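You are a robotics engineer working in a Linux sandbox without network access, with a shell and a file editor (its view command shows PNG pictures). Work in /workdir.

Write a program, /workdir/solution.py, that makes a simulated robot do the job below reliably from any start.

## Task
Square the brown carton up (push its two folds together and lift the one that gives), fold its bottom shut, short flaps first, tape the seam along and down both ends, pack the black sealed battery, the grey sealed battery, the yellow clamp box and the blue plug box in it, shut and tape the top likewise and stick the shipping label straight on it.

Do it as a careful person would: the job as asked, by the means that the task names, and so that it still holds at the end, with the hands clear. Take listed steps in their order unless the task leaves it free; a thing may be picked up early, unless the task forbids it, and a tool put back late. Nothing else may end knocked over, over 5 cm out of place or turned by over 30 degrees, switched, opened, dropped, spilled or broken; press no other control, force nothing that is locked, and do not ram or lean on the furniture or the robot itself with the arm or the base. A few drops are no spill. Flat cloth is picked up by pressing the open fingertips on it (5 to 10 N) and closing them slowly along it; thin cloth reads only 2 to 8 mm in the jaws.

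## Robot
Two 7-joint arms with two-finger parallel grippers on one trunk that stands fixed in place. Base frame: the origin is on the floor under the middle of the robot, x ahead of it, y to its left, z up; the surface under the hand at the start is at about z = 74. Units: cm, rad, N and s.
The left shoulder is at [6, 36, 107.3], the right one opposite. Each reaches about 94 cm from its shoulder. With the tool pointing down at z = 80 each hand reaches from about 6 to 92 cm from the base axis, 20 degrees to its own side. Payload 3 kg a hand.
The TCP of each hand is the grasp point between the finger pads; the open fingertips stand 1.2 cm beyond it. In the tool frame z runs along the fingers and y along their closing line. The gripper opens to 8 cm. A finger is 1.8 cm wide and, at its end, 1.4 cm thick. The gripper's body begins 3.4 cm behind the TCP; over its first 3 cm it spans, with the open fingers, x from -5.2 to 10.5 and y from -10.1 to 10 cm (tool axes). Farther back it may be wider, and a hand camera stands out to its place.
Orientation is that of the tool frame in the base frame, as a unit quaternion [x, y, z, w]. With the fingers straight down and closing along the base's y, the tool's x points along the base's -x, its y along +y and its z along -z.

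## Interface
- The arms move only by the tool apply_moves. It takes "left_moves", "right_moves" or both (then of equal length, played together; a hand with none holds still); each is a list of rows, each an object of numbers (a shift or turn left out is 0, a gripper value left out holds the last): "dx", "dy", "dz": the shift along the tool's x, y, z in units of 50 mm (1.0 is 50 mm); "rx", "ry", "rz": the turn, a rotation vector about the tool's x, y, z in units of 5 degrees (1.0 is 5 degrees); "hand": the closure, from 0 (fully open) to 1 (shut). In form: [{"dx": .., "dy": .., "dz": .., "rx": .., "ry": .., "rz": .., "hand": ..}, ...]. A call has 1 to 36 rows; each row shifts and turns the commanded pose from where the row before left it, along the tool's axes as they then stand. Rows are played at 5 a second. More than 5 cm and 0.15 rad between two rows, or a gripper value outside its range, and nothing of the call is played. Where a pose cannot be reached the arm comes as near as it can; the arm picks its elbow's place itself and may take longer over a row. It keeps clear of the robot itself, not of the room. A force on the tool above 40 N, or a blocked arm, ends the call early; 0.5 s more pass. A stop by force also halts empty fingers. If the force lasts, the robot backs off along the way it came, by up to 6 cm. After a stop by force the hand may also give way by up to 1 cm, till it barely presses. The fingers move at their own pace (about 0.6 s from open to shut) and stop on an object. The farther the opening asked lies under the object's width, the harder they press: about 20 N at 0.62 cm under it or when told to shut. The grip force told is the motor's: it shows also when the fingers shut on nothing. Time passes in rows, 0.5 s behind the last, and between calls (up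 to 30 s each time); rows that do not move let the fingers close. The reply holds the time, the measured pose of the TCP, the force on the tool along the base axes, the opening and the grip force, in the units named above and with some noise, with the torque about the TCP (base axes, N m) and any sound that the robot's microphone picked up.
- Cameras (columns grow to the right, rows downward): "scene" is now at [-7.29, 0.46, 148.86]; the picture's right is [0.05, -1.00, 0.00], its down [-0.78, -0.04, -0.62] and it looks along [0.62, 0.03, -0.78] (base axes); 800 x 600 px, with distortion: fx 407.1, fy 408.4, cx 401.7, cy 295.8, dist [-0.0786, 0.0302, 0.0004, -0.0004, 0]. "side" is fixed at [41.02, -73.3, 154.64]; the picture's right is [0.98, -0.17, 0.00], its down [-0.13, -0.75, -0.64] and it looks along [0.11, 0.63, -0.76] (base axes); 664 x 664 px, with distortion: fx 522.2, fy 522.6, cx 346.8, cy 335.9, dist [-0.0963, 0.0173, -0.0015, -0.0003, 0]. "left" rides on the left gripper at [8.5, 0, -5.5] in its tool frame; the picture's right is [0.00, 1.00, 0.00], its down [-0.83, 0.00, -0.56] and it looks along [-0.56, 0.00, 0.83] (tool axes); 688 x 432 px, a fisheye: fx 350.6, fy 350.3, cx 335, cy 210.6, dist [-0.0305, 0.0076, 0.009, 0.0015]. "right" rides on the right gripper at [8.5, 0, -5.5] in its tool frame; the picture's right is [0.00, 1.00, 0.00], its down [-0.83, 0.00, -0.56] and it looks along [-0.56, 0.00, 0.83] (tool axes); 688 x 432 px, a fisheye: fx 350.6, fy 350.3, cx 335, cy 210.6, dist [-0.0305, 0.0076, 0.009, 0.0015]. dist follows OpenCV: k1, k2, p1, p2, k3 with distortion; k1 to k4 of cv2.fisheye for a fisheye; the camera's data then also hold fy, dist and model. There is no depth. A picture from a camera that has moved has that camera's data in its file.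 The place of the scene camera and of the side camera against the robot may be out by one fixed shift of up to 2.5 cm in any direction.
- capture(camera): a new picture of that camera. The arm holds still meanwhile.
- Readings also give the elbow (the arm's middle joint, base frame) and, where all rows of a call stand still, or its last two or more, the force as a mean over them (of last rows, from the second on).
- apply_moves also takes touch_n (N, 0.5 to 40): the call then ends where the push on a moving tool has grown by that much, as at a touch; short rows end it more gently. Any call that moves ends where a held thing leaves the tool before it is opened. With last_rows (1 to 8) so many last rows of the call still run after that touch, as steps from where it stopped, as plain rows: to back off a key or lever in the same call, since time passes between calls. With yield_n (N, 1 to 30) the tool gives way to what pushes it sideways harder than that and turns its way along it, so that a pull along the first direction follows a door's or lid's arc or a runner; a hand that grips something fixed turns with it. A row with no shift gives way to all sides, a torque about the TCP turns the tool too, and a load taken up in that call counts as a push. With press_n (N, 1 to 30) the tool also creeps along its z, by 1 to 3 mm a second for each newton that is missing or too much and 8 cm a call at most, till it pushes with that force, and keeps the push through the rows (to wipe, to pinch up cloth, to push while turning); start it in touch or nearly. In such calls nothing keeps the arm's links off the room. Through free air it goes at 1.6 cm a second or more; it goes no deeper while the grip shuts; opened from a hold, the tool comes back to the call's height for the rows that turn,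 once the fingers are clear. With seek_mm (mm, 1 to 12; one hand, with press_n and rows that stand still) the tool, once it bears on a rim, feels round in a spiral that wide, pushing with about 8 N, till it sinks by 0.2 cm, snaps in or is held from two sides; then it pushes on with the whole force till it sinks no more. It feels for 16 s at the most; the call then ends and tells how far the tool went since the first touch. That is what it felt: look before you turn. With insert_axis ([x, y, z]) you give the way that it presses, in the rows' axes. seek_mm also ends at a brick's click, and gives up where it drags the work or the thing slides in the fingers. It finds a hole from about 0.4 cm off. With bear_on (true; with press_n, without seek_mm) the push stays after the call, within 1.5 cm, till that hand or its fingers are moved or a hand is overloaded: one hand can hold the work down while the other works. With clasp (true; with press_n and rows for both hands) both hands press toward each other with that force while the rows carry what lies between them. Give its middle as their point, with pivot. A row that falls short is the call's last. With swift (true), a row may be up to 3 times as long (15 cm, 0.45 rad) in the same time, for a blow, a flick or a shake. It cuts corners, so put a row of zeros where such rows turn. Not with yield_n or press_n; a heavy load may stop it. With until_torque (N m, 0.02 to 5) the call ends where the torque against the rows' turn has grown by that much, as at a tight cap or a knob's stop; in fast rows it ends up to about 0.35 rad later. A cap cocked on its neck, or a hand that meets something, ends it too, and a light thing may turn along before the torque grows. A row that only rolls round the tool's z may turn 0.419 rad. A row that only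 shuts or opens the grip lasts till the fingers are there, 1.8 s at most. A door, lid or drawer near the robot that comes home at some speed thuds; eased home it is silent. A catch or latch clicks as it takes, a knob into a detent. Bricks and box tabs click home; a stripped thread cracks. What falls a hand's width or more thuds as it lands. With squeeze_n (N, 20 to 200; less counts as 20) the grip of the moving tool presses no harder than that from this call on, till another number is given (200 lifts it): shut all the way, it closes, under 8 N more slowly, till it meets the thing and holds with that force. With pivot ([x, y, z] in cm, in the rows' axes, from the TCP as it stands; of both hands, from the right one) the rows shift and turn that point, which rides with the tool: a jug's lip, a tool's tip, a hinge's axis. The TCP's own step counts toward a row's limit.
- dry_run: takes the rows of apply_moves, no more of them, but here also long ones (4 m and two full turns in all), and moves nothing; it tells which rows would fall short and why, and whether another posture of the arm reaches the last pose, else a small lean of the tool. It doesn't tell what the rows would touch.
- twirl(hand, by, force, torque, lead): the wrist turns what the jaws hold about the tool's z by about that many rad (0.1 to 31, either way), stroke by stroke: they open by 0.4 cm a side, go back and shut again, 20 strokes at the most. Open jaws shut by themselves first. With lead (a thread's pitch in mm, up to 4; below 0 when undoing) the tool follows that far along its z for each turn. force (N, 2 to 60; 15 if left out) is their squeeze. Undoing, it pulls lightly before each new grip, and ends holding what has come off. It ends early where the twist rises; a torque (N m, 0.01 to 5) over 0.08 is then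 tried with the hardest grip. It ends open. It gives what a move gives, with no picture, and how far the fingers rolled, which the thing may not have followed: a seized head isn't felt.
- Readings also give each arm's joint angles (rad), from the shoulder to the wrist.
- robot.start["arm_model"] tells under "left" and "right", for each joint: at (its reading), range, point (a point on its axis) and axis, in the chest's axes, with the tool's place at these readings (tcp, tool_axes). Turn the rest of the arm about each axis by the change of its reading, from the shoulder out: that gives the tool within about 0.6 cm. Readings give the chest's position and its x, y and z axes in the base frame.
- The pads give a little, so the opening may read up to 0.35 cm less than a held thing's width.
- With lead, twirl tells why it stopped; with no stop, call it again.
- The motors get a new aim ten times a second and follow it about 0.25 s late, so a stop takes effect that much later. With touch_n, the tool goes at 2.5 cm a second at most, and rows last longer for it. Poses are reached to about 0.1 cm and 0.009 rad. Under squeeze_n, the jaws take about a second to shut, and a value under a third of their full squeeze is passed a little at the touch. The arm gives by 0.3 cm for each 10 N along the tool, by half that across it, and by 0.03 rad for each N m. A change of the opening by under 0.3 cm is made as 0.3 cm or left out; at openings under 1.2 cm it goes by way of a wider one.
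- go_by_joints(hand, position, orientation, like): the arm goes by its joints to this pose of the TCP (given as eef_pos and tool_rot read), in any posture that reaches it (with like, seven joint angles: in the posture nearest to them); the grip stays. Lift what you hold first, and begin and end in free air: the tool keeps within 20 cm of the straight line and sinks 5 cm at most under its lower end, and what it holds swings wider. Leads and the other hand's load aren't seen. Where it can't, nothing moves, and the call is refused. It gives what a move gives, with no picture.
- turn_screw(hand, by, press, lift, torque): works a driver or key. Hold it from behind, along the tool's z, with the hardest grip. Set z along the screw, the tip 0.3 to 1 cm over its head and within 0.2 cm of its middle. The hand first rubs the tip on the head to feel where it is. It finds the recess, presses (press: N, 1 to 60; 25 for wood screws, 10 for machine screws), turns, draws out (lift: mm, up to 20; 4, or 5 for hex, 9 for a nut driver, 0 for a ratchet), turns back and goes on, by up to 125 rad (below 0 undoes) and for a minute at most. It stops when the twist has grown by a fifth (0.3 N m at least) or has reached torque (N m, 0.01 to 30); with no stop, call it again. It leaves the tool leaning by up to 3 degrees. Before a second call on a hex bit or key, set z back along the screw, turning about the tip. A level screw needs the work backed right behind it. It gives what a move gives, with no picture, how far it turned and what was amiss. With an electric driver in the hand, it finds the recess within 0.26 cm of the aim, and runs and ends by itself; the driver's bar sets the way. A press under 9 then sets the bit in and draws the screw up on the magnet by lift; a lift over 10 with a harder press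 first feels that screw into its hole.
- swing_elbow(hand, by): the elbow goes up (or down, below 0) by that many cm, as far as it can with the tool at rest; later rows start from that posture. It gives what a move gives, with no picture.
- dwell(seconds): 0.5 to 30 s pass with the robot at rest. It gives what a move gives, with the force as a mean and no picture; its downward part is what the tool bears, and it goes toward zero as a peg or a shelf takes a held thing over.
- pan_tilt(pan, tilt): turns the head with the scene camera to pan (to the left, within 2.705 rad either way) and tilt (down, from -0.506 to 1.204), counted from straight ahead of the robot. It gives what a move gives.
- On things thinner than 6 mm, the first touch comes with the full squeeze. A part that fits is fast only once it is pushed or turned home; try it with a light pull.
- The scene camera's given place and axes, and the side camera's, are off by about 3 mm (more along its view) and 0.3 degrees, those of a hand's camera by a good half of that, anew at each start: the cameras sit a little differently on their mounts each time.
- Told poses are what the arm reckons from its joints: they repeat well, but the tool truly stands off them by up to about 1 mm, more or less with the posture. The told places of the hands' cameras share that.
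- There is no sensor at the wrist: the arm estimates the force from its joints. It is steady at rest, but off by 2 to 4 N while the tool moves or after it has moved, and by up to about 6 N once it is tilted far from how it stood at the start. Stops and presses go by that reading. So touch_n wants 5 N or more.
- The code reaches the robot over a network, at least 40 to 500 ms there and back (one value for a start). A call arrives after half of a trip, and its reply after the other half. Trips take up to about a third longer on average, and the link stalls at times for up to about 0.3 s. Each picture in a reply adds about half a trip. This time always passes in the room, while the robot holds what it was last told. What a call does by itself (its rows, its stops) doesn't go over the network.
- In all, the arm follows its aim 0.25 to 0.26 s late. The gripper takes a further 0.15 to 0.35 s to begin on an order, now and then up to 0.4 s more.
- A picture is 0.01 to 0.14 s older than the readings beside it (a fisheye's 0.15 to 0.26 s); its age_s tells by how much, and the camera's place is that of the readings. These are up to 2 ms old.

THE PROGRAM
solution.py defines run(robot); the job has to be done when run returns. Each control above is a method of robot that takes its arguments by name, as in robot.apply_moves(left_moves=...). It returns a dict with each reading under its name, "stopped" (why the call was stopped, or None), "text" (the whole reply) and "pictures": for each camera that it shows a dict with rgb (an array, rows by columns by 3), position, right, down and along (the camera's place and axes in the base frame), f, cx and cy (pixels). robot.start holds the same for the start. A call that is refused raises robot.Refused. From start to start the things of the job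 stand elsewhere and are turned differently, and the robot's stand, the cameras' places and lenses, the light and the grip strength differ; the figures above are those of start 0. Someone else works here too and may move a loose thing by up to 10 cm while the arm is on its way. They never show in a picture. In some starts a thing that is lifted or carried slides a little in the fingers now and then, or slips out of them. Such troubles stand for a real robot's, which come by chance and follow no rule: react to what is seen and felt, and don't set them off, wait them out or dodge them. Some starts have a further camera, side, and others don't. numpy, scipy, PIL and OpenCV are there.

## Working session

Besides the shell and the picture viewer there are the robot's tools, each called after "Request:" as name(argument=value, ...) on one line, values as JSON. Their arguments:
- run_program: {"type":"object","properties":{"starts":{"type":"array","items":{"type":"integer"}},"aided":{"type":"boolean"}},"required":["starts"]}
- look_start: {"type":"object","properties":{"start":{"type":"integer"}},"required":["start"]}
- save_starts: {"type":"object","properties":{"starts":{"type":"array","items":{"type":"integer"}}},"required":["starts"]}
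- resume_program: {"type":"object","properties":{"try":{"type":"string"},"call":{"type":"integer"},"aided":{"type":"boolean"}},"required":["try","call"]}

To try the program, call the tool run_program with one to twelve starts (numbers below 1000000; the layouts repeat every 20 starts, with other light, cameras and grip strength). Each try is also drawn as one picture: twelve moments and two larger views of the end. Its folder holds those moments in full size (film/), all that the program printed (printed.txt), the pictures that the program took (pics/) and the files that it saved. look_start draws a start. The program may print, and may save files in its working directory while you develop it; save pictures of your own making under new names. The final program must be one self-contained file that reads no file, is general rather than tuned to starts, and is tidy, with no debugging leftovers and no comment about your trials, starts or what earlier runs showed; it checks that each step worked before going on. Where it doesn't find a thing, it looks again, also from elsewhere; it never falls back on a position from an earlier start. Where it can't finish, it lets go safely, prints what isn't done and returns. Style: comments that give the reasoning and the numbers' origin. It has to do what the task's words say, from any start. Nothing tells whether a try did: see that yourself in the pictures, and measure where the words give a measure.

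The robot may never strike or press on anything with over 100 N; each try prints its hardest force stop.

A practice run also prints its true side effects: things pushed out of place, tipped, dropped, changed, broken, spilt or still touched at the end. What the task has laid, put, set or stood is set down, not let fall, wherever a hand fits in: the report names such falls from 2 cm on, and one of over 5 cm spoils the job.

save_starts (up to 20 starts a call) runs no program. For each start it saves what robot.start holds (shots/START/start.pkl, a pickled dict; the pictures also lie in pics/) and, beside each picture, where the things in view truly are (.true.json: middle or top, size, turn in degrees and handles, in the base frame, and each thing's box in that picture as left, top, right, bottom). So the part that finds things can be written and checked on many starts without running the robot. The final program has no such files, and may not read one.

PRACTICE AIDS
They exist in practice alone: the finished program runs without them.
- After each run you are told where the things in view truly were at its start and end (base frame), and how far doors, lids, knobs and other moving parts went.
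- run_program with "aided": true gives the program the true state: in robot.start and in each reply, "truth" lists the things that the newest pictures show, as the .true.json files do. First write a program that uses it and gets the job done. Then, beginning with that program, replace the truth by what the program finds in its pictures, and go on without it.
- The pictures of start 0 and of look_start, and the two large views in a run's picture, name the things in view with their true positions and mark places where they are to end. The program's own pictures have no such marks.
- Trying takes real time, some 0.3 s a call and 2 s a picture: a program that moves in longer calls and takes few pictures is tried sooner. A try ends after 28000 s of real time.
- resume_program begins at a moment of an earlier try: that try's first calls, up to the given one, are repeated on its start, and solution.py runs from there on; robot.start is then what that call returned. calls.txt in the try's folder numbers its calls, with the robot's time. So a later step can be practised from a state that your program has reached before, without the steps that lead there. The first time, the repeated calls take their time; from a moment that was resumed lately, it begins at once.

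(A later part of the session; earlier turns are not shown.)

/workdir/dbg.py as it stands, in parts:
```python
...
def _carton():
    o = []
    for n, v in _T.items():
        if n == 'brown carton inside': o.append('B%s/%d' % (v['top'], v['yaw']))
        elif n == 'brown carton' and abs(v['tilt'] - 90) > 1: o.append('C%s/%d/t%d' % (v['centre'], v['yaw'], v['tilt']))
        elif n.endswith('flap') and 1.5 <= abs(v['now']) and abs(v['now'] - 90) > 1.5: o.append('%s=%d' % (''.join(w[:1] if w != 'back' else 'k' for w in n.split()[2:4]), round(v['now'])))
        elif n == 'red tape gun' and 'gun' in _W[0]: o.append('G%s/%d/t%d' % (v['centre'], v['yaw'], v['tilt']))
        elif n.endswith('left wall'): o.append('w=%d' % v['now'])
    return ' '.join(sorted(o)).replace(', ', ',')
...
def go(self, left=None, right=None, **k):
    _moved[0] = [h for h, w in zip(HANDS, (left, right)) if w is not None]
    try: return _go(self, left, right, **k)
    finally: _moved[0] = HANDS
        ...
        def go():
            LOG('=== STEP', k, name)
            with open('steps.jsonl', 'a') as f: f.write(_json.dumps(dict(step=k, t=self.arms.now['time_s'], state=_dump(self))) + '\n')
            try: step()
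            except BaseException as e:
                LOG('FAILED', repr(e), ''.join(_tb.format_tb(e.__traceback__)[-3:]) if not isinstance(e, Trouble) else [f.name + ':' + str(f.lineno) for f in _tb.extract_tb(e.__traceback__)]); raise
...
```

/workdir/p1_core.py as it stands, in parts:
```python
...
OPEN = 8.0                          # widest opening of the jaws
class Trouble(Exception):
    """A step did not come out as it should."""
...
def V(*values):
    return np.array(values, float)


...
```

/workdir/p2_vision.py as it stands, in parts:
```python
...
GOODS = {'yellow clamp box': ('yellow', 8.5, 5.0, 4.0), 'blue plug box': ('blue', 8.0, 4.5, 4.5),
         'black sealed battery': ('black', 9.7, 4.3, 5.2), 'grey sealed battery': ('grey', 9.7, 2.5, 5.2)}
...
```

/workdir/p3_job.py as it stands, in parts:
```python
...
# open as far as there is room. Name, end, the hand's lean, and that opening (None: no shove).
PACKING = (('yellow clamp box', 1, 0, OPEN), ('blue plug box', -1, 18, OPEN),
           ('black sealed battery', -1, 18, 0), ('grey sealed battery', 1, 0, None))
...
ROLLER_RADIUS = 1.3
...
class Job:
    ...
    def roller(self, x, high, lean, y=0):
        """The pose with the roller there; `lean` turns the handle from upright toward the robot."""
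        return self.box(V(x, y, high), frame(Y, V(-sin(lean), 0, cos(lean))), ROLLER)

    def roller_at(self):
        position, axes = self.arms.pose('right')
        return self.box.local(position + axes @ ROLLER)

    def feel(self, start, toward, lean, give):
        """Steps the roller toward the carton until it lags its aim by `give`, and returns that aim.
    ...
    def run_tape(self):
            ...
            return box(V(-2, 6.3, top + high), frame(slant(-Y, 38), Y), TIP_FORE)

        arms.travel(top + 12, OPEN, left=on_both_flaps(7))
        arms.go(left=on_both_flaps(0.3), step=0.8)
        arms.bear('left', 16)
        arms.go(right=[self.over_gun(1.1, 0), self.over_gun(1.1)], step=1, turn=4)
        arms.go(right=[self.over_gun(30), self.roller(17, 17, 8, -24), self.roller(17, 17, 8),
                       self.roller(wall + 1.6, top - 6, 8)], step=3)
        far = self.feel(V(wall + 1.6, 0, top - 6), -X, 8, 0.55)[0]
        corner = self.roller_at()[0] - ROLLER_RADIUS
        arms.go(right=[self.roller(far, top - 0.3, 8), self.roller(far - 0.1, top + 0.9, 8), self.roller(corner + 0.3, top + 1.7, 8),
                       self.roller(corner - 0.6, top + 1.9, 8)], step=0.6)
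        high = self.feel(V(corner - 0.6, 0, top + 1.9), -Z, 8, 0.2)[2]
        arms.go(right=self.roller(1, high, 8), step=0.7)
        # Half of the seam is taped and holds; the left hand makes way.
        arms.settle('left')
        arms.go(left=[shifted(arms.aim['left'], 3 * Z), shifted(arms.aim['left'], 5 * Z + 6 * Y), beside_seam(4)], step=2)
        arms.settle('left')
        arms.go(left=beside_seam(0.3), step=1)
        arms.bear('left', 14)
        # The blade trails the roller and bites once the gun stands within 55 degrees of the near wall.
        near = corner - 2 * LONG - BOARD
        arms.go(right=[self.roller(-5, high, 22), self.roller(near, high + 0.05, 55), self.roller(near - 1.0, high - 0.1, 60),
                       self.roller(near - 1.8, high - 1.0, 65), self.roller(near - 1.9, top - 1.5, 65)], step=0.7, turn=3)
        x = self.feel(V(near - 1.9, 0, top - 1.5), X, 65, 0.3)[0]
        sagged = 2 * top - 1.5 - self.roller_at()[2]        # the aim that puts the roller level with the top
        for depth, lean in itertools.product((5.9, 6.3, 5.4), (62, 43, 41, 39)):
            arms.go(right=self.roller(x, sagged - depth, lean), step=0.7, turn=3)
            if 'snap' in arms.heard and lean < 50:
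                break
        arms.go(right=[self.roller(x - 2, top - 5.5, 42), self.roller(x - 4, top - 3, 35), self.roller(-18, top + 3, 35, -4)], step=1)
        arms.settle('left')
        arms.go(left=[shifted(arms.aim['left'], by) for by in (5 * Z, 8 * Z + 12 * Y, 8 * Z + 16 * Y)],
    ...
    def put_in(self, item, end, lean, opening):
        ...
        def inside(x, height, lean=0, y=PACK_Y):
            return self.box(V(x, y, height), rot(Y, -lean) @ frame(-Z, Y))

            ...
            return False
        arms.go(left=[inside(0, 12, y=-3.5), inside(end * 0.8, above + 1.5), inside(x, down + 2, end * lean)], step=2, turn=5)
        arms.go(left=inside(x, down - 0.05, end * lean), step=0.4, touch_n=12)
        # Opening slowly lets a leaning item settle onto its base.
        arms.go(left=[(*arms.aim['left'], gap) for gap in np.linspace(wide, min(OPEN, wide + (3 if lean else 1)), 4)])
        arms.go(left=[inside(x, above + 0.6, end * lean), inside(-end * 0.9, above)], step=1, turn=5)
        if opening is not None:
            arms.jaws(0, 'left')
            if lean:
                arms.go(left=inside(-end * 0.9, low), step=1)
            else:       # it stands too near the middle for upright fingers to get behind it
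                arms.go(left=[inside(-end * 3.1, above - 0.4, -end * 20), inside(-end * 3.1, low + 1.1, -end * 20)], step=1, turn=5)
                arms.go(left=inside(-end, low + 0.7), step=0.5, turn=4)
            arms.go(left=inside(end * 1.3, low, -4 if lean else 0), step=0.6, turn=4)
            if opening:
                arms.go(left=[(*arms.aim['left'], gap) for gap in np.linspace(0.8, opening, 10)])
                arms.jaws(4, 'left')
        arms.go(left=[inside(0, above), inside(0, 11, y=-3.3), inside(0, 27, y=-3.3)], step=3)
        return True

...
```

View /workdir/v/a.png

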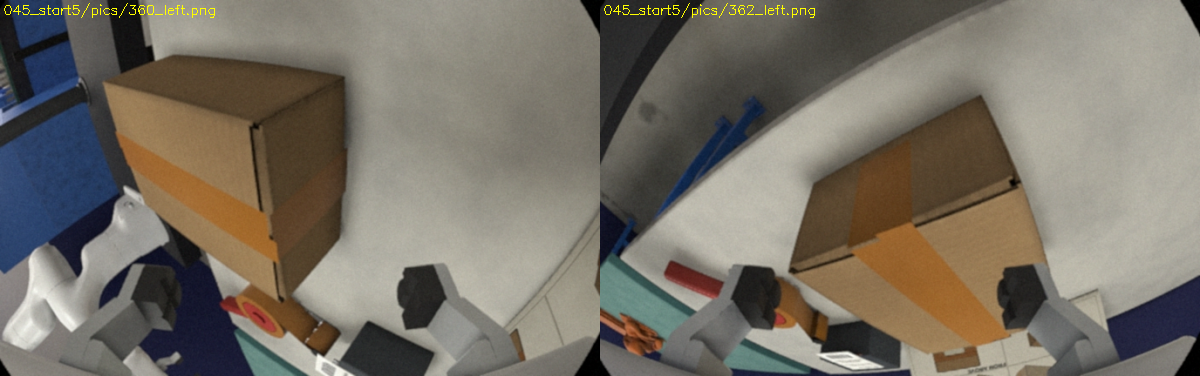

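```bash
cd /workdir && python3 - <<'E'
s=open('p3_job.py').read()
a=s.index("        far = self.feel(V(wall + 1.6"); b=s.index("        high = self.feel(")
s=s[:a]+'''        # The tape's end takes hold under about 5 N, which is 0.6 cm of give; then it is heard to unroll.
        for give in (0.8, 1.0, 1.2):
            far = self.feel(V(wall + 1.6, 0, top - 6), -X, 8, give)[0]
            corner = self.roller_at()[0] - ROLLER_RADIUS
            arms.go(right=self.roller(far, top - 0.5, 8), step=0.6)
            if 'rip' in arms.heard:
                break
            arms.go(right=[self.roller(wall + 1.6, top - depth, 8) for depth in (0.5, 6)], step=1)
        else:
            raise Trouble('the tape does not take hold')
        arms.go(right=[self.roller(corner + 0.6, top + 0.9, 8), self.roller(corner + 0.2, top + 1.6, 8),
                       self.roller(corner - 0.6, top + 1.8, 8)], step=0.6)
'''+s[b:]
s=s.replace("V(corner - 0.6, 0, top + 1.9)","V(corner - 0.6, 0, top + 1.8)").replace("top - 1.5), X, 65, 0.3)","top - 1.5), X, 65, 0.45)")
s=s.replace("('yellow clamp box', 1, 0, OPEN)","('yellow clamp box', 1, 8, OPEN)")
s=s.replace("            if lean:\n                arms.go(left=inside(-end * 0.9, low)","            if lean > 10:\n                arms.go(left=inside(-end * 0.9, low)").replace("-4 if lean else 0), step=0.6, turn=4)","-4 if lean > 10 else 0), step=0.6, turn=4)")
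open('p3_job.py','w').write(s)
s=open('dbg.py').read()
s=s.replace("        elif n.endswith('left wall')","        elif n in GOODS and 'put_in' in _W[0] and v['centre'][1] < 20: o.append('%s%s/%d/t%d' % (n[:3], v['centre'], v['yaw'], v['tilt']))\n        elif n.endswith('left wall')")
open('dbg.py','w').write(s)
E
./mk 059 4
```

```text
try 059_start5 call 113
```

Request:
resume_program(try="059_start5", call=113, aided=true)

```text
start 5: the program ran to its end; ended at 730 s after 194 calls; force stops 0; side effects: pk plugs broken; pk carton back top is still touched; pk carton front top is still touched; pk gun is still touched; picture: runs/061_start5/film.png
truly, at the start (base frame, cm): brown carton middle [49.0, 13.3, 74.2], turned -86.0 degrees; black sealed battery middle [53.5, 33.4, 76.9], turned 175.0 degrees; brown carton inside top [44.5, 13.0, 82.8], turned -86.0 degrees; grey sealed battery middle [73.4, 32.6, 76.9], turned -49.0 degrees; yellow clamp box middle [46.4, 51.3, 76.0], turned 40.0 degrees; blue plug box middle [70.5, 16.9, 76.2], turned -33.0 degrees; shipping label middle [70.5, -25.0, 81.5], turned -90.0 degrees; brown carton back top flap middle [59.5, -3.0, 75.2], turned to 0.0 degrees (shut 90.0, open 0.0); brown carton back wall middle [50.1, -3.6, 75.2], turned to 178.0 degrees (shut 90.0, open 0.0); brown carton front top flap middle [58.3, 13.9, 74.2], turned to 0.0 degrees (shut 90.0, open 0.0); brown carton left top flap middle [57.7, 17.4, 74.9], turned to 0.0 degrees (shut 90.0, open 0.0); brown carton back bottom flap middle [40.7, -4.2, 75.2], turned to 0.0 degrees (shut 90.0, open 0.0); brown carton left wall middle [48.8, 16.8, 74.9], turned to 2.0 degrees (shut 90.0, open 0.0); label feeder middle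 [73.1, -25.0, 77.7], turned -90.0 degrees; carton leaflet middle [92.9, 0.0, 87.3], turned -90.0 degrees; brown carton front bottom flap middle [39.6, 12.7, 74.2], turned to 0.0 degrees (shut 90.0, open 0.0)
truly, at the end (base frame, cm): brown carton middle [52.1, 15.6, 79.2], turned 0.0 degrees; black sealed battery middle [46.6, 4.0, 77.6], turned 91.0 degrees; grey sealed battery middle [53.2, 4.2, 77.2], turned -90.0 degrees; yellow clamp box middle [61.1, 3.7, 76.7], turned -92.0 degrees; blue plug box middle [42.3, 4.0, 77.0], turned -89.0 degrees; shipping label middle [70.5, -25.0, 81.5], turned -90.0 degrees; brown carton left top flap middle [44.3, 7.0, 83.9], turned to 90.0 degrees (shut 90.0, open 0.0); brown carton left wall middle [40.0, 6.9, 79.2], turned to 88.9 degrees (shut 90.0, open 0.0); red tape gun middle [57.5, 6.9, 100.4], turned 2.0 degrees; brown carton front top flap middle [52.1, 11.3, 84.3], turned to 90.3 degrees (shut 90.0, open 0.0); brown carton back top flap middle [52.3, 2.5, 84.3], turned to 90.3 degrees (shut 90.0, open 0.0); brown carton left bottom flap middle [44.3, 7.0, 74.5], turned to 89.7 degrees (shut 90.0, open 0.0); brown carton back wall middle [52.3, -1.8, 79.2], turned to 91.1 degrees (shut 90.0, open 0.0); brown carton front bottom flap middle [52.1, 11.3, 74.2], turned to 90.0 degrees (shut 90.0, open 0.0); brown carton back bottom flap middle [52.3, 2.5, 74.2], turned to 90.0 degrees (shut 90.0, open 0.0); brown carton right top flap middle [60.1, 6.8, 83.9], turned to 90.0 degrees (shut 90.0, open 0.0)
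truly, parts that move: brown carton back top flap turns from 90 (shut) to 0 (open) degrees: 0 at the start, -63.4 to 90.3 on the way, 90.3 at the end; brown carton back wall turns from 90 (shut) to 0 (open) degrees: 178 at the start, 91 to 178 on the way, 91.1 at the end; brown carton front top flap turns from 90 (shut) to 0 (open) degrees: 0 at the start, -1.7 to 90.3 on the way, 90.3 at the end; brown carton left top flap turns from 90 (shut) to 0 (open) degrees: 0 at the start, 0 to 114.7 on the way, 90 at the end; brown carton back bottom flap turns from 90 (shut) to 0 (open) degrees: 0 at the start, 0 to 90.3 on the way, 90 at the end; brown carton left wall turns from 90 (shut) to 0 (open) degrees: 2 at the start, 2 to 89 on the way, 88.9 at the end; brown carton front bottom flap turns from 90 (shut) to 0 (open) degrees: 0 at the start, 0 to 90.3 on the way, 90 at the end; brown carton right bottom flap turns from 90 (shut) to 0 (open) degrees: 88.1 at the start, 88.1 to 90 on the way, 89.7 at the end
Stopped: right hand out of reach, approached as far as the arm can row 14 (row 14: the arm would meet the other arm; short by 0.4 cm and 0.0 rad). Not done: taping the top, sticking the label on.
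```

```bash
cd /workdir && W=215 ./lg 061 > /tmp/l; grep -n 'feel (\|# tape\|snap' /tmp/l | cut -c1-120; sed -n '/STEP 6/,/STEP 7/p' /tmp/l | grep -v 'spread_fla\|PIC\|refine\|reaches' | sed 's/ C\[[^ ]*//; s/ kt=-[45].//; s/ w=8.//; s/ J\[.*//; s/ R\[44.*g0.3//'
```

```text
19:       > feel (array([12.97,  0.  , 12.82]), array([13.84, -0.1 , 12.74]))
24:       > feel (array([11.94,  0.  , 20.04]), array([11.93,  0.06, 20.15]))
35:       > feel (array([-12.48,   0.  ,  17.32]), array([-13.07,   0.08,  16.79]))
37: 363.1 run_tape:706 R[28.7,6.9,103.8] F[-5,-1,-5] g2.2  snap 
54:# tape [1. 1. 1. 1.]
218:       > feel (array([13.1 ,  0.  ,  4.47]), array([13.98, -0.04,  4.73]))
219: 722.2 run_tape:683 R[65.4,6.6,104.1] F[5,-0,-6] g2.2  snap, rip, rip 
224:       > feel (array([12.08,  0.  , 11.48]), array([12.15, -0.02, 11.89]))
=== STEP 6 packing it
 457.9 watch:89 L[45.3,25.2,113.2] F[-0,-0,0] g8.0
       > see_box ((51.8, 6.9, 0.0 deg), array([ -0., -51.,  -1.,  -1.]), 'kt=-51')
 461.8 pick:239 L[71.0,43.0,88.5] F[-1,1,-0] g8.0
       > still_there (np.True_, 'yellow clamp box', (70.7, 42.8, 269.9 deg), (8.5, 5.0, 4.0), '[71.0, 42.8, 76.0] -90.0 t0')
 463.6 pick:245 L[70.7,42.7,82.0] F[-1,0,0] g7.4  
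 466.1 pick:246 L[70.7,42.8,77.6] F[-0,0,2] g7.4   
 467.8 pick:247 L[70.7,42.8,77.6] F[-0,1,2] g5.0   
 469.2 pick:249 L[70.7,42.8,85.6] F[-0,1,-2] g5.0   
 473.3 put_in:748 L[51.8,3.3,101.0] F[0,-0,-1] g5.0 yel[51.8,3.3,99.4]/-90/t0  
 476.3 put_in:751 L[53.7,4.2,80.7] F[-1,-0,-2] g5.0 yel[53.9,4.2,79.1]/-90/t8  
 478.1 put_in:752 L[53.9,4.2,78.9] F[0,-0,-0] g5.0 yel[54.2,4.3,77.3]/-90/t8  
 479.6 put_in:754 L[53.9,4.2,78.9] F[-1,0,1] g8.0 yel[54.3,4.2,76.7]/-90/t5  
 481.6 put_in:755 L[50.9,4.2,81.4] F[-0,-0,1] g8.0   
 483.4 put_in:757 L[50.9,4.2,81.4] F[-0,-1,1] g0.0   
 485.3 put_in:761 L[48.7,4.2,79.2] F[-2,0,1] g0.0 yel[54.3,4.2,76.7]/-90/t5  
 486.9 put_in:762 L[50.8,4.2,78.9] F[-2,1,1] g0.0 yel[54.8,4.2,76.7]/-90/t4  
 488.5 put_in:763 L[53.2,4.2,78.2] F[-2,1,3] g0.0 yel[57.0,4.1,76.8]/-90/t1  
 491.8 put_in:765 L[53.1,4.2,78.2] F[-0,0,0] g8.0 yel[61.2,3.9,76.7]/-92/t0  
 493.0 put_in:766 L[53.1,4.2,78.2] F[-0,0,0] g4.0   
 495.6 put_in:767 L[51.8,3.6,101.1] F[-1,0,0] g4.0 yel[61.1,3.9,76.8]/-92/t0  
       > put_in (True, 'yellow clamp box', '[61.1, 3.9, 76.8] -92.0 t0')
 500.4 pick:239 L[57.0,55.0,89.0] F[-1,1,0] g8.0 B[52.1,7.1,74.8]/0
       > still_there (np.True_, 'blue plug box', (57.2, 54.9, -0.0 deg), (8.0, 4.5, 4.5), '[57.1, 55.1, 76.2] 0.0 t0')
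 501.8 pick:245 L[57.2,54.8,82.5] F[-0,-0,1] g6.9  
 504.2 pick:246 L[57.2,54.8,78.0] F[-0,0,1] g6.9   
 506.0 pick:247 L[57.2,54.8,78.0] F[-0,-0,1] g4.0  crack 
 507.4 pick:249 L[57.0,54.8,86.0] F[-1,1,1] g4.0   
 512.0 put_in:748 L[51.8,3.3,101.0] F[1,-0,0] g4.0 blu[51.8,3.4,99.3]/-90/t0 yel[61.1,3.9,76.8]/-92/t1  
 515.5 put_in:751 L[49.0,4.2,81.3] F[0,1,-1] g4.0 blu[48.5,4.3,79.7]/-90/t18 yel[61.1,3.9,76.8]/-92/t1  
 517.3 put_in:752 L[49.0,4.2,79.3] F[-1,-1,0] g4.0 blu[48.5,4.3,77.6]/-90/t18 yel[61.1,3.9,76.8]/-92/t1  
 519.4 put_in:754 L[49.0,4.1,79.3] F[-1,-1,0] g7.5 blu[47.8,4.2,77.0]/-89/t1 yel[61.1,3.9,76.8]/-92/t1  
 521.6 put_in:755 L[52.7,4.1,82.0] F[-1,-1,1] g7.5   
 523.4 put_in:757 L[52.8,4.2,81.9] F[0,-1,1] g0.0   
 524.9 put_in:759 L[52.8,4.1,78.2] F[0,-1,2] g0.0   
 526.3 put_in:763 L[50.6,4.2,78.2] F[0,-0,1] g0.0 blu[46.9,4.2,77.0]/-90/t1 yel[61.1,3.9,76.8]/-92/t1  
 531.3 put_in:765 L[50.5,4.2,78.2] F[0,0,-1] g8.0 blu[42.8,4.1,77.0]/-91/t1 yel[61.1,3.9,76.8]/-92/t1  
 532.8 put_in:766 L[50.5,4.2,78.2] F[0,0,-1] g4.0   
 535.4 put_in:767 L[51.8,3.5,101.1] F[-1,0,0] g4.0 blu[42.8,4.1,77.0]/-92/t1 yel[61.1,3.9,76.8]/-92/t1  
       > put_in (True, 'blue plug box', '[42.8, 4.1, 77.0] -92.0 t1')
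 540.3 pick:239 L[69.1,52.9,89.8] F[-0,-1,1] g8.0 B[52.1,7.1,74.9]/0
       > still_there (np.True_, 'black sealed battery', (68.8, 53.0, 269.9 deg), (9.7, 4.3, 5.2), '[69.0, 53.0, 76.9] 90.0 t0')
 541.6 pick:245 L[68.8,53.0,83.2] F[-0,-1,2] g6.7  
 544.1 pick:246 L[68.8,52.9,78.7] F[1,0,1] g6.7   
 546.0 pick:247 L[68.8,53.0,78.7] F[0,1,1] g4.3   
 547.5 pick:249 L[68.7,53.0,86.6] F[-1,2,-5] g4.3   
 551.9 put_in:748 L[51.8,3.4,101.0] F[-0,-0,-4] g4.3 bla[51.8,3.3,99.2]/90/t0 blu[42.9,4.1,77.0]/-92/t1 yel[61.2,3.9,76.8]/-92/t1  
 555.3 put_in:751 L[48.9,4.2,81.9] F[-1,-1,-4] g4.3 bla[48.4,4.2,80.2]/90/t18 blu[42.9,4.1,77.0]/-92/t1 yel[61.1,3.9,76.8]/-92/t1  
 557.2 put_in:752 L[49.0,4.3,79.9] F[-1,0,-3] g4.3 bla[48.5,4.2,78.2]/90/t18 blu[42.9,4.1,77.0]/-92/t1 yel[61.1,3.9,76.8]/-92/t1  
 558.8 put_in:754 L[49.0,4.3,79.9] F[-1,1,1] g7.3 bla[47.9,4.2,77.6]/90/t1 blu[42.9,4.1,77.0]/-91/t1 yel[61.1,3.9,76.8]/-92/t1  
 561.0 put_in:755 L[52.7,4.2,82.7] F[-1,1,0] g7.3   
 562.7 put_in:757 L[52.7,4.2,82.6] F[-0,1,1] g0.0   
 564.3 put_in:759 L[52.7,4.3,78.2] F[-0,0,1] g0.0   
 565.8 put_in:763 L[50.6,4.2,78.3] F[3,1,1] g0.0 bla[46.6,4.1,77.7]/91/t1 blu[42.3,4.1,77.0]/-89/t1 yel[61.1,3.9,76.8]/-92/t1  
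 568.2 put_in:767 L[51.8,3.6,101.1] F[0,2,1] g0.0 bla[46.6,4.1,77.6]/91/t1 blu[42.3,4.1,77.0]/-89/t1 yel[61.1,3.9,76.8]/-92/t1  
       > put_in (True, 'black sealed battery', '[46.6, 4.1, 77.6] 91.0 t1')
 572.6 pick:239 L[73.5,32.9,89.8] F[2,0,2] g8.0 B[52.0,7.1,74.9]/0
       > still_there (np.True_, 'grey sealed battery', (73.3, 32.4, -49.3 deg), (9.7, 2.5, 5.2), '[73.4, 32.6, 76.9] -49.0 t0')
 574.0 pick:245 L[73.3,32.3,83.2] F[-1,1,2] g4.9  
 576.5 pick:246 L[73.3,32.4,78.7] F[-1,1,0] g4.9   
 577.7 pick:247 L[73.3,32.4,78.7] F[-0,0,0] g2.5   
 579.1 pick:249 L[73.3,32.4,86.6] F[-1,-1,-3] g2.5   
 582.7 put_in:748 L[51.8,3.3,101.0] F[-1,0,-1] g2.5 bla[46.6,4.1,77.6]/91/t1 blu[42.3,4.1,77.0]/-89/t1 gre[51.9,3.5,99.2]/-90/t0 yel[61.1,3.9,76.8]/-92/t1  
 585.8 put_in:751 L[53.1,4.2,81.4] F[-2,-0,-2] g2.5 bla[46.6,4.1,77.6]/91/t1 blu[42.3,4.1,77.0]/-89/t1 gre[53.1,4.3,79.6]/-90/t0 yel[61.1,3.9,76.8]/-92/t1  
 587.6 put_in:752 L[53.1,4.2,79.4] F[-1,0,-1] g2.5 bla[46.6,4.1,77.6]/91/t1 blu[42.3,4.1,77.0]/-89/t1 gre[53.1,4.3,77.6]/-90/t0 yel[61.1,3.9,76.8]/-92/t1  
 589.2 put_in:754 L[53.1,4.1,79.4] F[-1,0,2] g3.5 bla[46.6,4.1,77.6]/91/t1 blu[42.3,4.1,77.0]/-89/t1 gre[53.2,4.3,77.3]/-90/t0 yel[61.1,3.9,76.8]/-92/t1  
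 591.3 put_in:755 L[50.9,4.1,82.6] F[0,0,2] g3.5   
 593.5 put_in:767 L[51.8,3.5,101.1] F[1,0,1] g3.5 bla[46.6,4.1,77.6]/91/t0 blu[42.3,4.1,77.0]/-89/t0 gre[53.2,4.3,77.3]/-90/t0 yel[61.1,3.9,76.8]/-92/t1  
       > put_in (True, 'grey sealed battery', '[53.2, 4.3, 77.3] -90.0 t0')
 595.6 release_fl:537 R[43.9,-5.7,90.0] F[2,-1,-2] g0.3 B[52.0,7.0,74.8]/0 kt=-34  
 596.6 release_fl:538 L[51.9,3.5,101.1] F[-0,0,1] g3.5 R[43.8,-5.6,90.0] F[-1,0,-1] g3.2   
 597.6 release_fl:539 R[43.8,-9.7,95.8] F[-1,0,-2] g3.2   
=== STEP 7 folding the top
```

```bash
cd /workdir && sed -n '/STEP 7/,$p' /tmp/l | grep -v 'PIC\|park' | sed 's/ C\[[^ ]*//' | cut -c1-200 | tail -52; grep -l crack runs/*/log.txt
```

```text
       > refine [ 51.8   6.9  -0.4  -1.6   1.8 -36.   -1.3   1.9] fit 0.87
       > see_box ((51.8, 6.9, -0.4 deg), array([  2., -36.,  -1.,   2.]), 'B[52.0,7.0,74.8]/0 kt=-34 w=88')
 608.9 fold:567 L[47.9,30.9,102.0] F[-2,-0,2] g0.0 R[64.0,7.2,97.5] F[-2,0,-0] g0.0 B[52.0,7.0,74.8]/0 kt=-34 J[0.2,-0.3,-0.1,2.5,-0.0,0.9,-0.6][0.5,0.5,0.1,1.6,0.3,0.8,1.9]  
 609.9 fold:569 R[64.1,7.2,94.7] F[-1,-0,-0] g0.0   
 615.4 fold:570 R[56.0,7.2,82.5] F[1,1,3] g0.0 B[52.0,7.0,74.8]/0 kt=-34 rt=114  
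 619.0 fold:571 L[47.9,30.9,102.0] F[-1,0,2] g0.0 R[56.0,7.3,82.4] F[0,1,3] g0.0   
 621.8 fold:572 R[57.5,7.3,96.5] F[-1,0,-0] g0.0 B[52.0,7.0,74.8]/0 kt=-34 rt=65  
 623.9 fold:569 R[39.7,7.3,94.5] F[-0,0,-0] g0.0 B[52.0,7.0,74.8]/0 kt=-34 rt=65 w=88  
 629.4 fold:570 R[48.0,7.3,82.5] F[-2,2,5] g0.0 B[52.0,7.0,74.8]/0 kt=-34 lt=115 rt=83 w=88  
 633.0 fold:571 L[47.9,30.9,102.0] F[0,0,0] g0.0 R[48.0,7.3,82.5] F[-2,2,5] g0.0   
 635.8 fold:572 R[46.2,7.3,96.5] F[-0,1,-2] g0.0 B[52.0,7.0,74.8]/0 kt=-34 lt=66 rt=65 w=88  
 637.7 fold:574 R[51.9,4.4,90.2] F[-1,-0,-0] g8.0   
 639.5 fold:575 R[51.9,4.4,85.1] F[-3,-1,2] g8.0 B[52.0,7.0,74.8]/0 kt=-34 lt=95 rt=94  
 641.7 fold:576 L[42.8,15.3,95.0] F[-1,1,2] g0.0   
 644.5 fold:577 L[42.7,9.3,92.0] F[-0,-0,8] g0.0 B[52.0,7.0,74.8]/0 ft=45 kt=-34 lt=95 rt=94 w=88  
 647.0 fold:579 R[55.8,-14.5,92.6] F[-1,1,-0] g8.0 B[52.0,7.0,74.8]/0 ft=45 kt=-34 lt=88 rt=86 w=88  
 648.8 fold:580 L[42.7,9.3,91.9] F[-0,0,6] g0.0 R[55.8,-14.6,92.6] F[-0,0,-1] g2.4   
 652.4 fold:581 L[42.7,6.9,86.1] F[2,-2,5] g0.0 R[55.8,-9.2,88.4] F[-1,-1,-2] g2.4 B[52.0,7.0,74.8]/0 kt=-34 w=88  
 657.1 fold:583 L[42.7,6.9,86.1] F[2,-1,4] g0.0 R[55.8,-9.2,88.4] F[-1,-1,-2] g2.4   
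 660.5 fold:585 L[49.9,10.2,91.9] F[-0,2,0] g0.0 B[52.0,7.0,74.8]/0 ft=49 kt=-34 lt=88 rt=86 w=88  
 662.7 fold:587 L[49.8,9.7,86.3] F[-2,0,6] g0.0 B[52.0,7.0,74.8]/0 ft=87 kt=-34 w=88  
 664.4 fold:588 L[49.8,9.6,86.0] F[-5,8,15] g0.0 B[52.0,7.0,74.8]/0 kt=-34 w=88  
 669.2 fold:589 R[55.9,3.9,86.2] F[1,0,6] g2.4 B[52.0,7.0,74.8]/0 kt=88 w=88  
 675.8 fold:590 L[49.8,9.6,85.9] F[-4,6,15] g0.0 R[55.9,3.9,86.1] F[0,0,5] g2.4   
 678.9 fold:592 L[49.9,15.5,97.4] F[-0,1,-0] g0.0 R[55.8,-3.7,100.1] F[-2,1,-1] g2.4 B[52.0,7.0,74.8]/0 ft=53 kt=50 lt=88 rt=88 w=88  
 685.1 watch:89 L[45.0,24.8,112.8] F[-1,0,0] g8.0 R[45.0,-11.5,112.8] F[-0,1,-0] g8.0  J[0.2,-0.6,0.0,2.6,0.0,0.9,-1.3][0.7,-0.4,-0.1,2.4,-0.1,0.9,-0.9]  
       > refine [51.9  6.9 -0.2 -1.3 55.7 51.7 89.  89. ] fit 0.90
       > see_box ((51.9, 6.9, -0.2 deg), array([56., 52., 89., 89.]), 'ft=53 kt=50 lt=88 rt=88 w=88')
=== STEP 8 taping the top
 690.2 take_gun:608 R[44.6,-36.1,96.6] F[-2,0,-1] g8.0 G[49.7,-30.7,76.9]/35/t0 ft=53 kt=50 lt=88 J[0.3,-0.2,-0.3,2.6,-0.2,1.0,-0.4]  
 692.9 take_gun:616 R[46.2,-35.5,81.0] F[-0,1,-0] g6.0 G[49.7,-30.7,76.9]/35/t0 ft=53 kt=50 lt=88 rt=88 w=88 J[0.3,0.2,-0.2,2.7,0.2,0.2,-0.7]  
 695.4 take_gun:617 R[46.1,-35.5,76.9] F[-0,0,-0] g6.0 G[49.7,-30.7,76.9]/35/t0 ft=53 kt=50 lt=88 w=88  
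 697.0 take_gun:618 L[42.0,42.0,110.0] F[-0,2,-0] g8.0 R[46.1,-35.5,76.9] F[-0,1,-2] g2.2 G[49.8,-30.8,76.9]/35/t0 ft=53 kt=50 lt=88 w=88  
       > take_gun ((49.5, -30.9, 34.3 deg), '[49.8, -30.8, 76.9] 35.0 t0')
 700.4 run_tape:673 L[44.5,6.7,93.0] F[0,1,0] g8.0 ft=53 kt=50 lt=88 rt=88 w=88 J[0.9,0.0,-0.1,2.6,1.6,0.1,-1.7]  
 702.8 run_tape:674 L[44.4,6.9,86.5] F[-2,3,8] g7.9 ft=85 kt=85 w=88  
 704.4 run_tape:675 L[44.4,6.8,86.0] F[-3,5,8] g7.9 w=88  
 706.6 run_tape:676 R[46.1,-35.6,78.1] F[-1,0,-5] g2.2   
 714.5 run_tape:677 R[69.1,3.7,111.2] F[-1,-0,-4] g2.2   
 716.3 run_tape:677 R[67.5,6.7,98.6] F[1,-2,-4] g2.2   
 717.5 feel:657 R[66.5,6.7,98.6] F[0,-1,-4] g2.2   
 718.8 feel:657 R[65.8,6.7,98.7] F[4,-2,-5] g2.2   
 719.6 feel:657 R[65.5,6.7,98.7] F[6,-1,-5] g2.2  rip 
       > feel (array([13.1 ,  0.  ,  4.47]), array([13.98, -0.04,  4.73]))
 722.2 run_tape:683 R[65.4,6.6,104.1] F[5,-0,-6] g2.2  snap, rip, rip 
 724.4 run_tape:689 R[64.2,6.7,106.3] F[1,-1,-4] g2.2   
 725.2 feel:657 R[64.3,6.7,106.0] F[-0,-1,-3] g2.2   
 726.0 feel:657 R[64.3,6.7,105.8] F[0,-1,-0] g2.2  rip 
 726.8 feel:657 R[64.2,6.8,105.8] F[0,-1,3] g2.2   
       > feel (array([12.08,  0.  , 11.48]), array([12.15, -0.02, 11.89]))
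 730.2 run_tape:692 R[54.9,6.8,105.8] F[2,-1,4] g2.2  J[0.4,0.3,0.1,2.1,1.9,1.2,0.5] rip, rip  right hand orow 14 (row 14: the arm would meet the other arm; short by 0.4 cm and 0.0 rad)
FAILED Trouble('right hand out of reach, approached as far as the arm can row 14 (row 14: the arm would meet the other arm; short by 0.4 cm and 0.0 rad)') ['go:1726', 'tape:1491', 'run_tape:1453', 'go
runs/061_start5/log.txt
```

View /workdir/runs/061_start5/film.png

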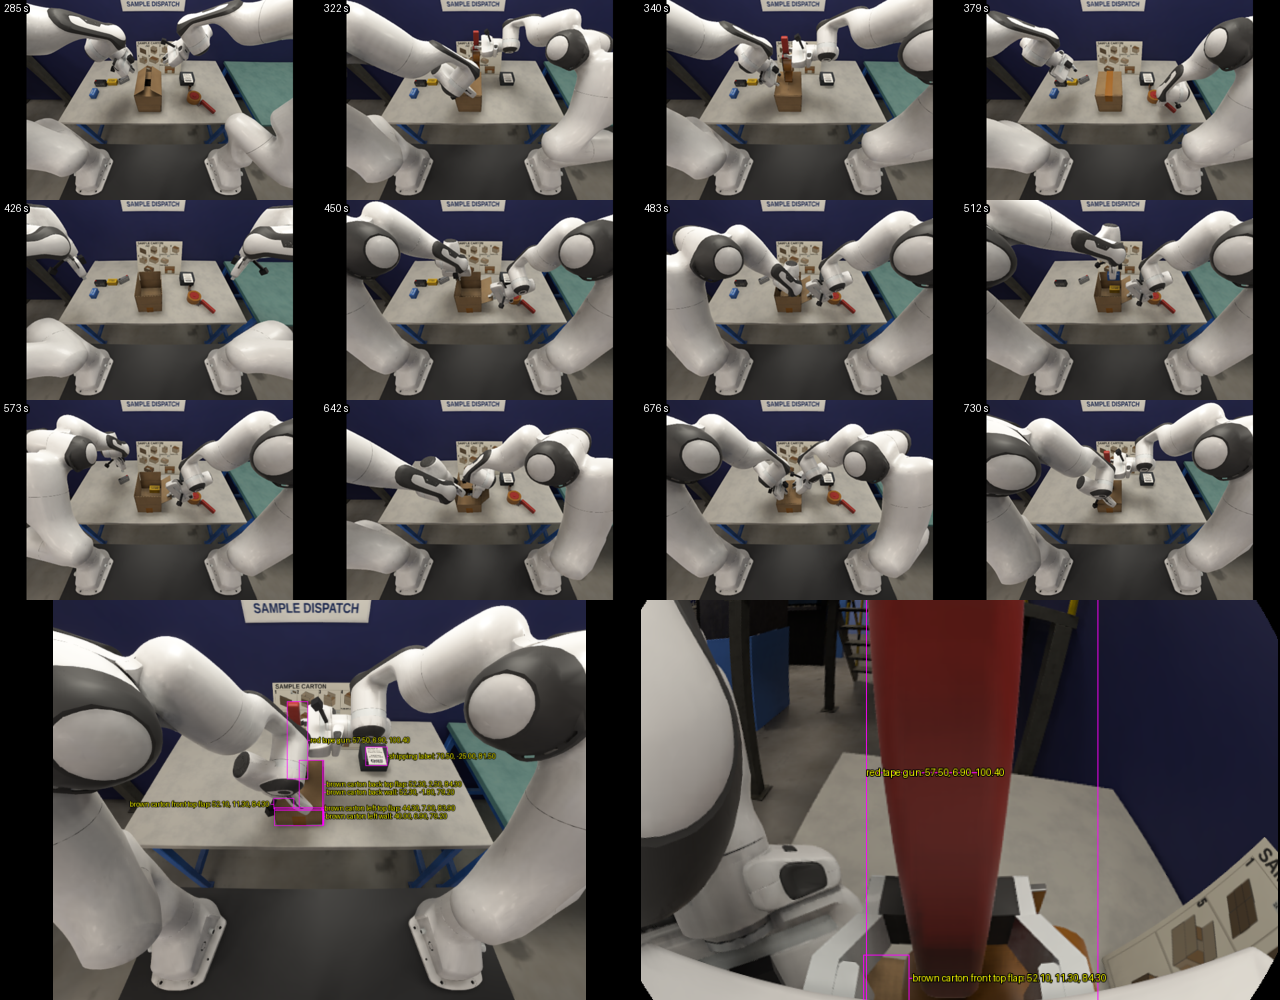

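```bash
cd /workdir && wc -l p1_core.py p2_vision.py p3_job.py && cat mk && cat dbg.py && cat lg
```

```text
  270 p1_core.py
  491 p2_vision.py
  869 p3_job.py
 1630 total
#!/usr/bin/env python3
"""mk [final] | mk [last=N] [run step]"""
import sys,json,glob
a=sys.argv[1:]; src=''.join(open('/workdir/'+f).read() for f in ('p1_core.py','p2_vision.py','p3_job.py'))
if a!=['final']:
    last=99; res=None
    ex=open('/workdir/'+a.pop(0)[2:]).read() if a and a[0].startswith('x=') else ''
    if a and a[0].startswith('last='): last=int(a.pop(0)[5:])
    if a:
        d=glob.glob('/workdir/runs/'+a[0]+'*')[0]; res=[r for r in map(json.loads,open(d+'/steps.jsonl')) if r['step']==int(a[1])][0]
        c=[l.split() for l in open(d+'/calls.txt') if l[0].isdigit()]
        print('try',d.split('/')[-1],'call',[l[0] for l in c if float(l[1])<=res['t']+.051 and l[3]!='dry_run'][-1])
    src+=open('/workdir/dbg.py').read()+'RESUME = %r\nLAST = %d\n'%(res,last)
    if ex: src+=ex+'\ndef run(robot):\n    j=Job(robot); _job[0]=j; vars(j).update(_load(RESUME["state"])); experiment(j,j.arms)\n'
compile(src,'s','exec'); open('/workdir/solution.py','w').write(src)


# ===== practice-only logging =====
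import sys as _sys, json as _json, time as _time, traceback as _tb
_log = open('log.txt', 'w')
def LOG(*a): print(*a, file=_log, flush=True)
_T = {}; _W = ['']
JOINTS = True
_J0 = solid.__code__.co_firstlineno - 6
def _carton():
    o = []
    for n, v in _T.items():
        if n == 'brown carton inside': o.append('B%s/%d' % (v['top'], v['yaw']))
        elif n == 'brown carton' and abs(v['tilt'] - 90) > 1: o.append('C%s/%d/t%d' % (v['centre'], v['yaw'], v['tilt']))
        elif n.endswith('flap') and 1.5 <= abs(v['now']) and abs(v['now'] - 90) > 1.5: o.append('%s=%d' % (''.join(w[:1] if w != 'back' else 'k' for w in n.split()[2:4]), round(v['now'])))
        elif n == 'red tape gun' and 'gun' in _W[0]: o.append('G%s/%d/t%d' % (v['centre'], v['yaw'], v['tilt']))
        elif n in GOODS and 'put_in' in _W[0] and v['centre'][1] < 20: o.append('%s%s/%d/t%d' % (n[:3], v['centre'], v['yaw'], v['tilt']))
        elif n.endswith('left wall'): o.append('w=%d' % v['now'])
    return ' '.join(sorted(o)).replace(', ', ',')
def _where():
    f = _sys._getframe(2)
    while f.f_code.co_name in ('go', 'one', 'travel', 'jaws', 'bear', 'wait', 'take', 'view', 'unwind', '<listcomp>', '<dictcomp>'): f = f.f_back
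    return '%s:%d' % (f.f_code.co_name[:10], f.f_lineno - _J0)
_take = Arms.take
_prev = ''
_moved = [HANDS]
_go = Arms.go
def go(self, left=None, right=None, **k):
    _moved[0] = [h for h, w in zip(HANDS, (left, right)) if w is not None]
    try: return _go(self, left, right, **k)
    finally: _moved[0] = HANDS
Arms.go = go
def _logged(self, reply):
    _take(self, reply)
    if reply.get('truth') is not None:
        _T.clear(); _T.update({t['name']: t for t in reply['truth']})
    if reply.get('pictures'):
        LOG('%6.1f %s PIC %s' % (self.now['time_s'], _where(), list(reply['pictures'])))
        with open('pics.jsonl', 'a') as f: f.write(_json.dumps(dict(t=reply.get('time_s'), at=_where(), cam=list(reply['pictures']), truth=reply.get('truth'), gap={h: self.gap(h) for h in HANDS}, state=_dump(_job[0]))) + '\n')
        return reply
    global _prev
    _W[0] = _where(); c = _carton(); c, _prev = ('' if c == _prev else c), c
    L = self.now; r = lambda v: '[' + ','.join('%.0f' % x for x in v) + ']'; q = lambda v: '[' + ','.join('%.1f' % x for x in v) + ']'
    short = [k[:12] + str(reply[k]) for k in reply if 'out of reach' in k]
    LOG('%6.1f' % L['time_s'], _where(), *['%s%s F%s g%.1f' % (h[0].upper(), q(L[h + '_eef_pos']), r(L[h + '_force']), L[h + '_finger_gap']) for h in HANDS if h in _moved[0]], c,
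        *(['J' + ''.join(q(L[h + '_joint angles']) for h in HANDS if h in _moved[0])] if JOINTS and {_sys._getframe(k).f_code.co_name for k in (1, 2, 3)} & {'travel', 'unwind'} or short else []), reply.get('heard') or '', ('!! ' + reply['stopped'][11:130].replace('the force on the tool changed by as much as was asked', 'TOUCH').split('; the comm')[0]) if reply.get('stopped') else '', *short)
    return reply
Arms.take = _logged
def _dump(o):
    if isinstance(o, Job): return {k: _dump(v) for k, v in vars(o).items() if k not in ('robot', 'arms')}
    if isinstance(o, Place): return ['#P', float(o.x), float(o.y), float(o.yaw)]
    if isinstance(o, Item): return ['#I', o.name, _dump(o.place), list(o.size)]
    if isinstance(o, np.ndarray): return ['#A', o.tolist()]
    if isinstance(o, dict): return {k: _dump(v) for k, v in o.items()}
    if isinstance(o, (list, tuple)): return [_dump(v) for v in o]
    return o.item() if isinstance(o, np.generic) else o
def _load(o):
    if isinstance(o, dict): return {k: _load(v) for k, v in o.items()}
    if isinstance(o, list) and o and o[0] == '#P': return Place(*o[1:])
    if isinstance(o, list) and o and o[0] == '#I': return Item(o[1], _load(o[2]), tuple(o[3]))
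    if isinstance(o, list) and o and o[0] == '#A': return np.array(o[1])
    if isinstance(o, list): return [_load(v) for v in o]
    return o
def _tr(n):
    t = _T.get(n); return t and '%s %s t%s' % (t.get('centre') or t.get('top'), t['yaw'], t.get('tilt'))
def _wrap(owner, name, show):
    f = getattr(owner, name) if owner else globals()[name]
    def g(*a, **k):
        r = f(*a, **k); LOG('       >', name, show(r, *a)); return r
    setattr(owner, name, g) if owner else globals().__setitem__(name, g)
_wrap(Job, 'see_flat', lambda r, j: (j.flat, _tr('brown carton')))
_wrap(Job, 'see_tube', lambda r, j: (j.flat, round(r), _tr('brown carton'), _carton()))
_wrap(Job, 'see_box', lambda r, j, *a: (j.box, np.round(r), _carton()))
_wrap(Job, 'still_there', lambda r, j, n: (r, n, j.items[n].place, j.items[n].size, _tr(n)))
_wrap(Job, 'find_item', lambda r, j, n, *a: (n, j.items[n].place, j.items[n].size, _tr(n)))
_wrap(Job, 'choose_station', lambda r, j: (j.station, j.start))
_wrap(Job, 'take_gun', lambda r, j: (j.gun, _tr('red tape gun')))
_wrap(Job, 'take_label', lambda r, j: (j.label, _tr('shipping label')))
_wrap(Job, 'feel', lambda r, j, *a: (np.round(r, 2), np.round(j.roller_at(), 2)))
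_wrap(Job, 'put_in', lambda r, j, i, *a: (r, i.name, _tr(i.name)))
_wrap(Arms, 'reaches', lambda r, a, h, w: (r, np.round(w[-1][0]), np.round(w[-1][1][:, 2], 1)))
_refine = refine
def refine(*a, **k):
    r = _refine(*a, **k)
    if _sys._getframe(1).f_code.co_name in ('see_box', 'see_tube', 'survey'): LOG('       > refine', np.round(r[0], 1), 'fit %.2f' % r[1])
    return r
_job = [None]
_steps = Job.steps
def _all_steps(self):
    _job[0] = self
    if RESUME: vars(self).update(_load(RESUME['state']))
    def logged(k, name, step):
        def go():
            LOG('=== STEP', k, name)
            with open('steps.jsonl', 'a') as f: f.write(_json.dumps(dict(step=k, t=self.arms.now['time_s'], state=_dump(self))) + '\n')
            try: step()
            except BaseException as e:
                LOG('FAILED', repr(e), ''.join(_tb.format_tb(e.__traceback__)[-3:]) if not isinstance(e, Trouble) else [f.name + ':' + str(f.lineno) for f in _tb.extract_tb(e.__traceback__)]); raise
        return name, go
    return [logged(k, *s) for k, s in enumerate(_steps(self))][RESUME['step'] if RESUME else 0:LAST + 1]
Job.steps = _all_steps
#!/bin/bash
# lg [run-prefix] : print log
d=$(ls -d /workdir/runs/${1}* | tail -1); cat $d/log.txt | cut -c1-${W:-190}
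```

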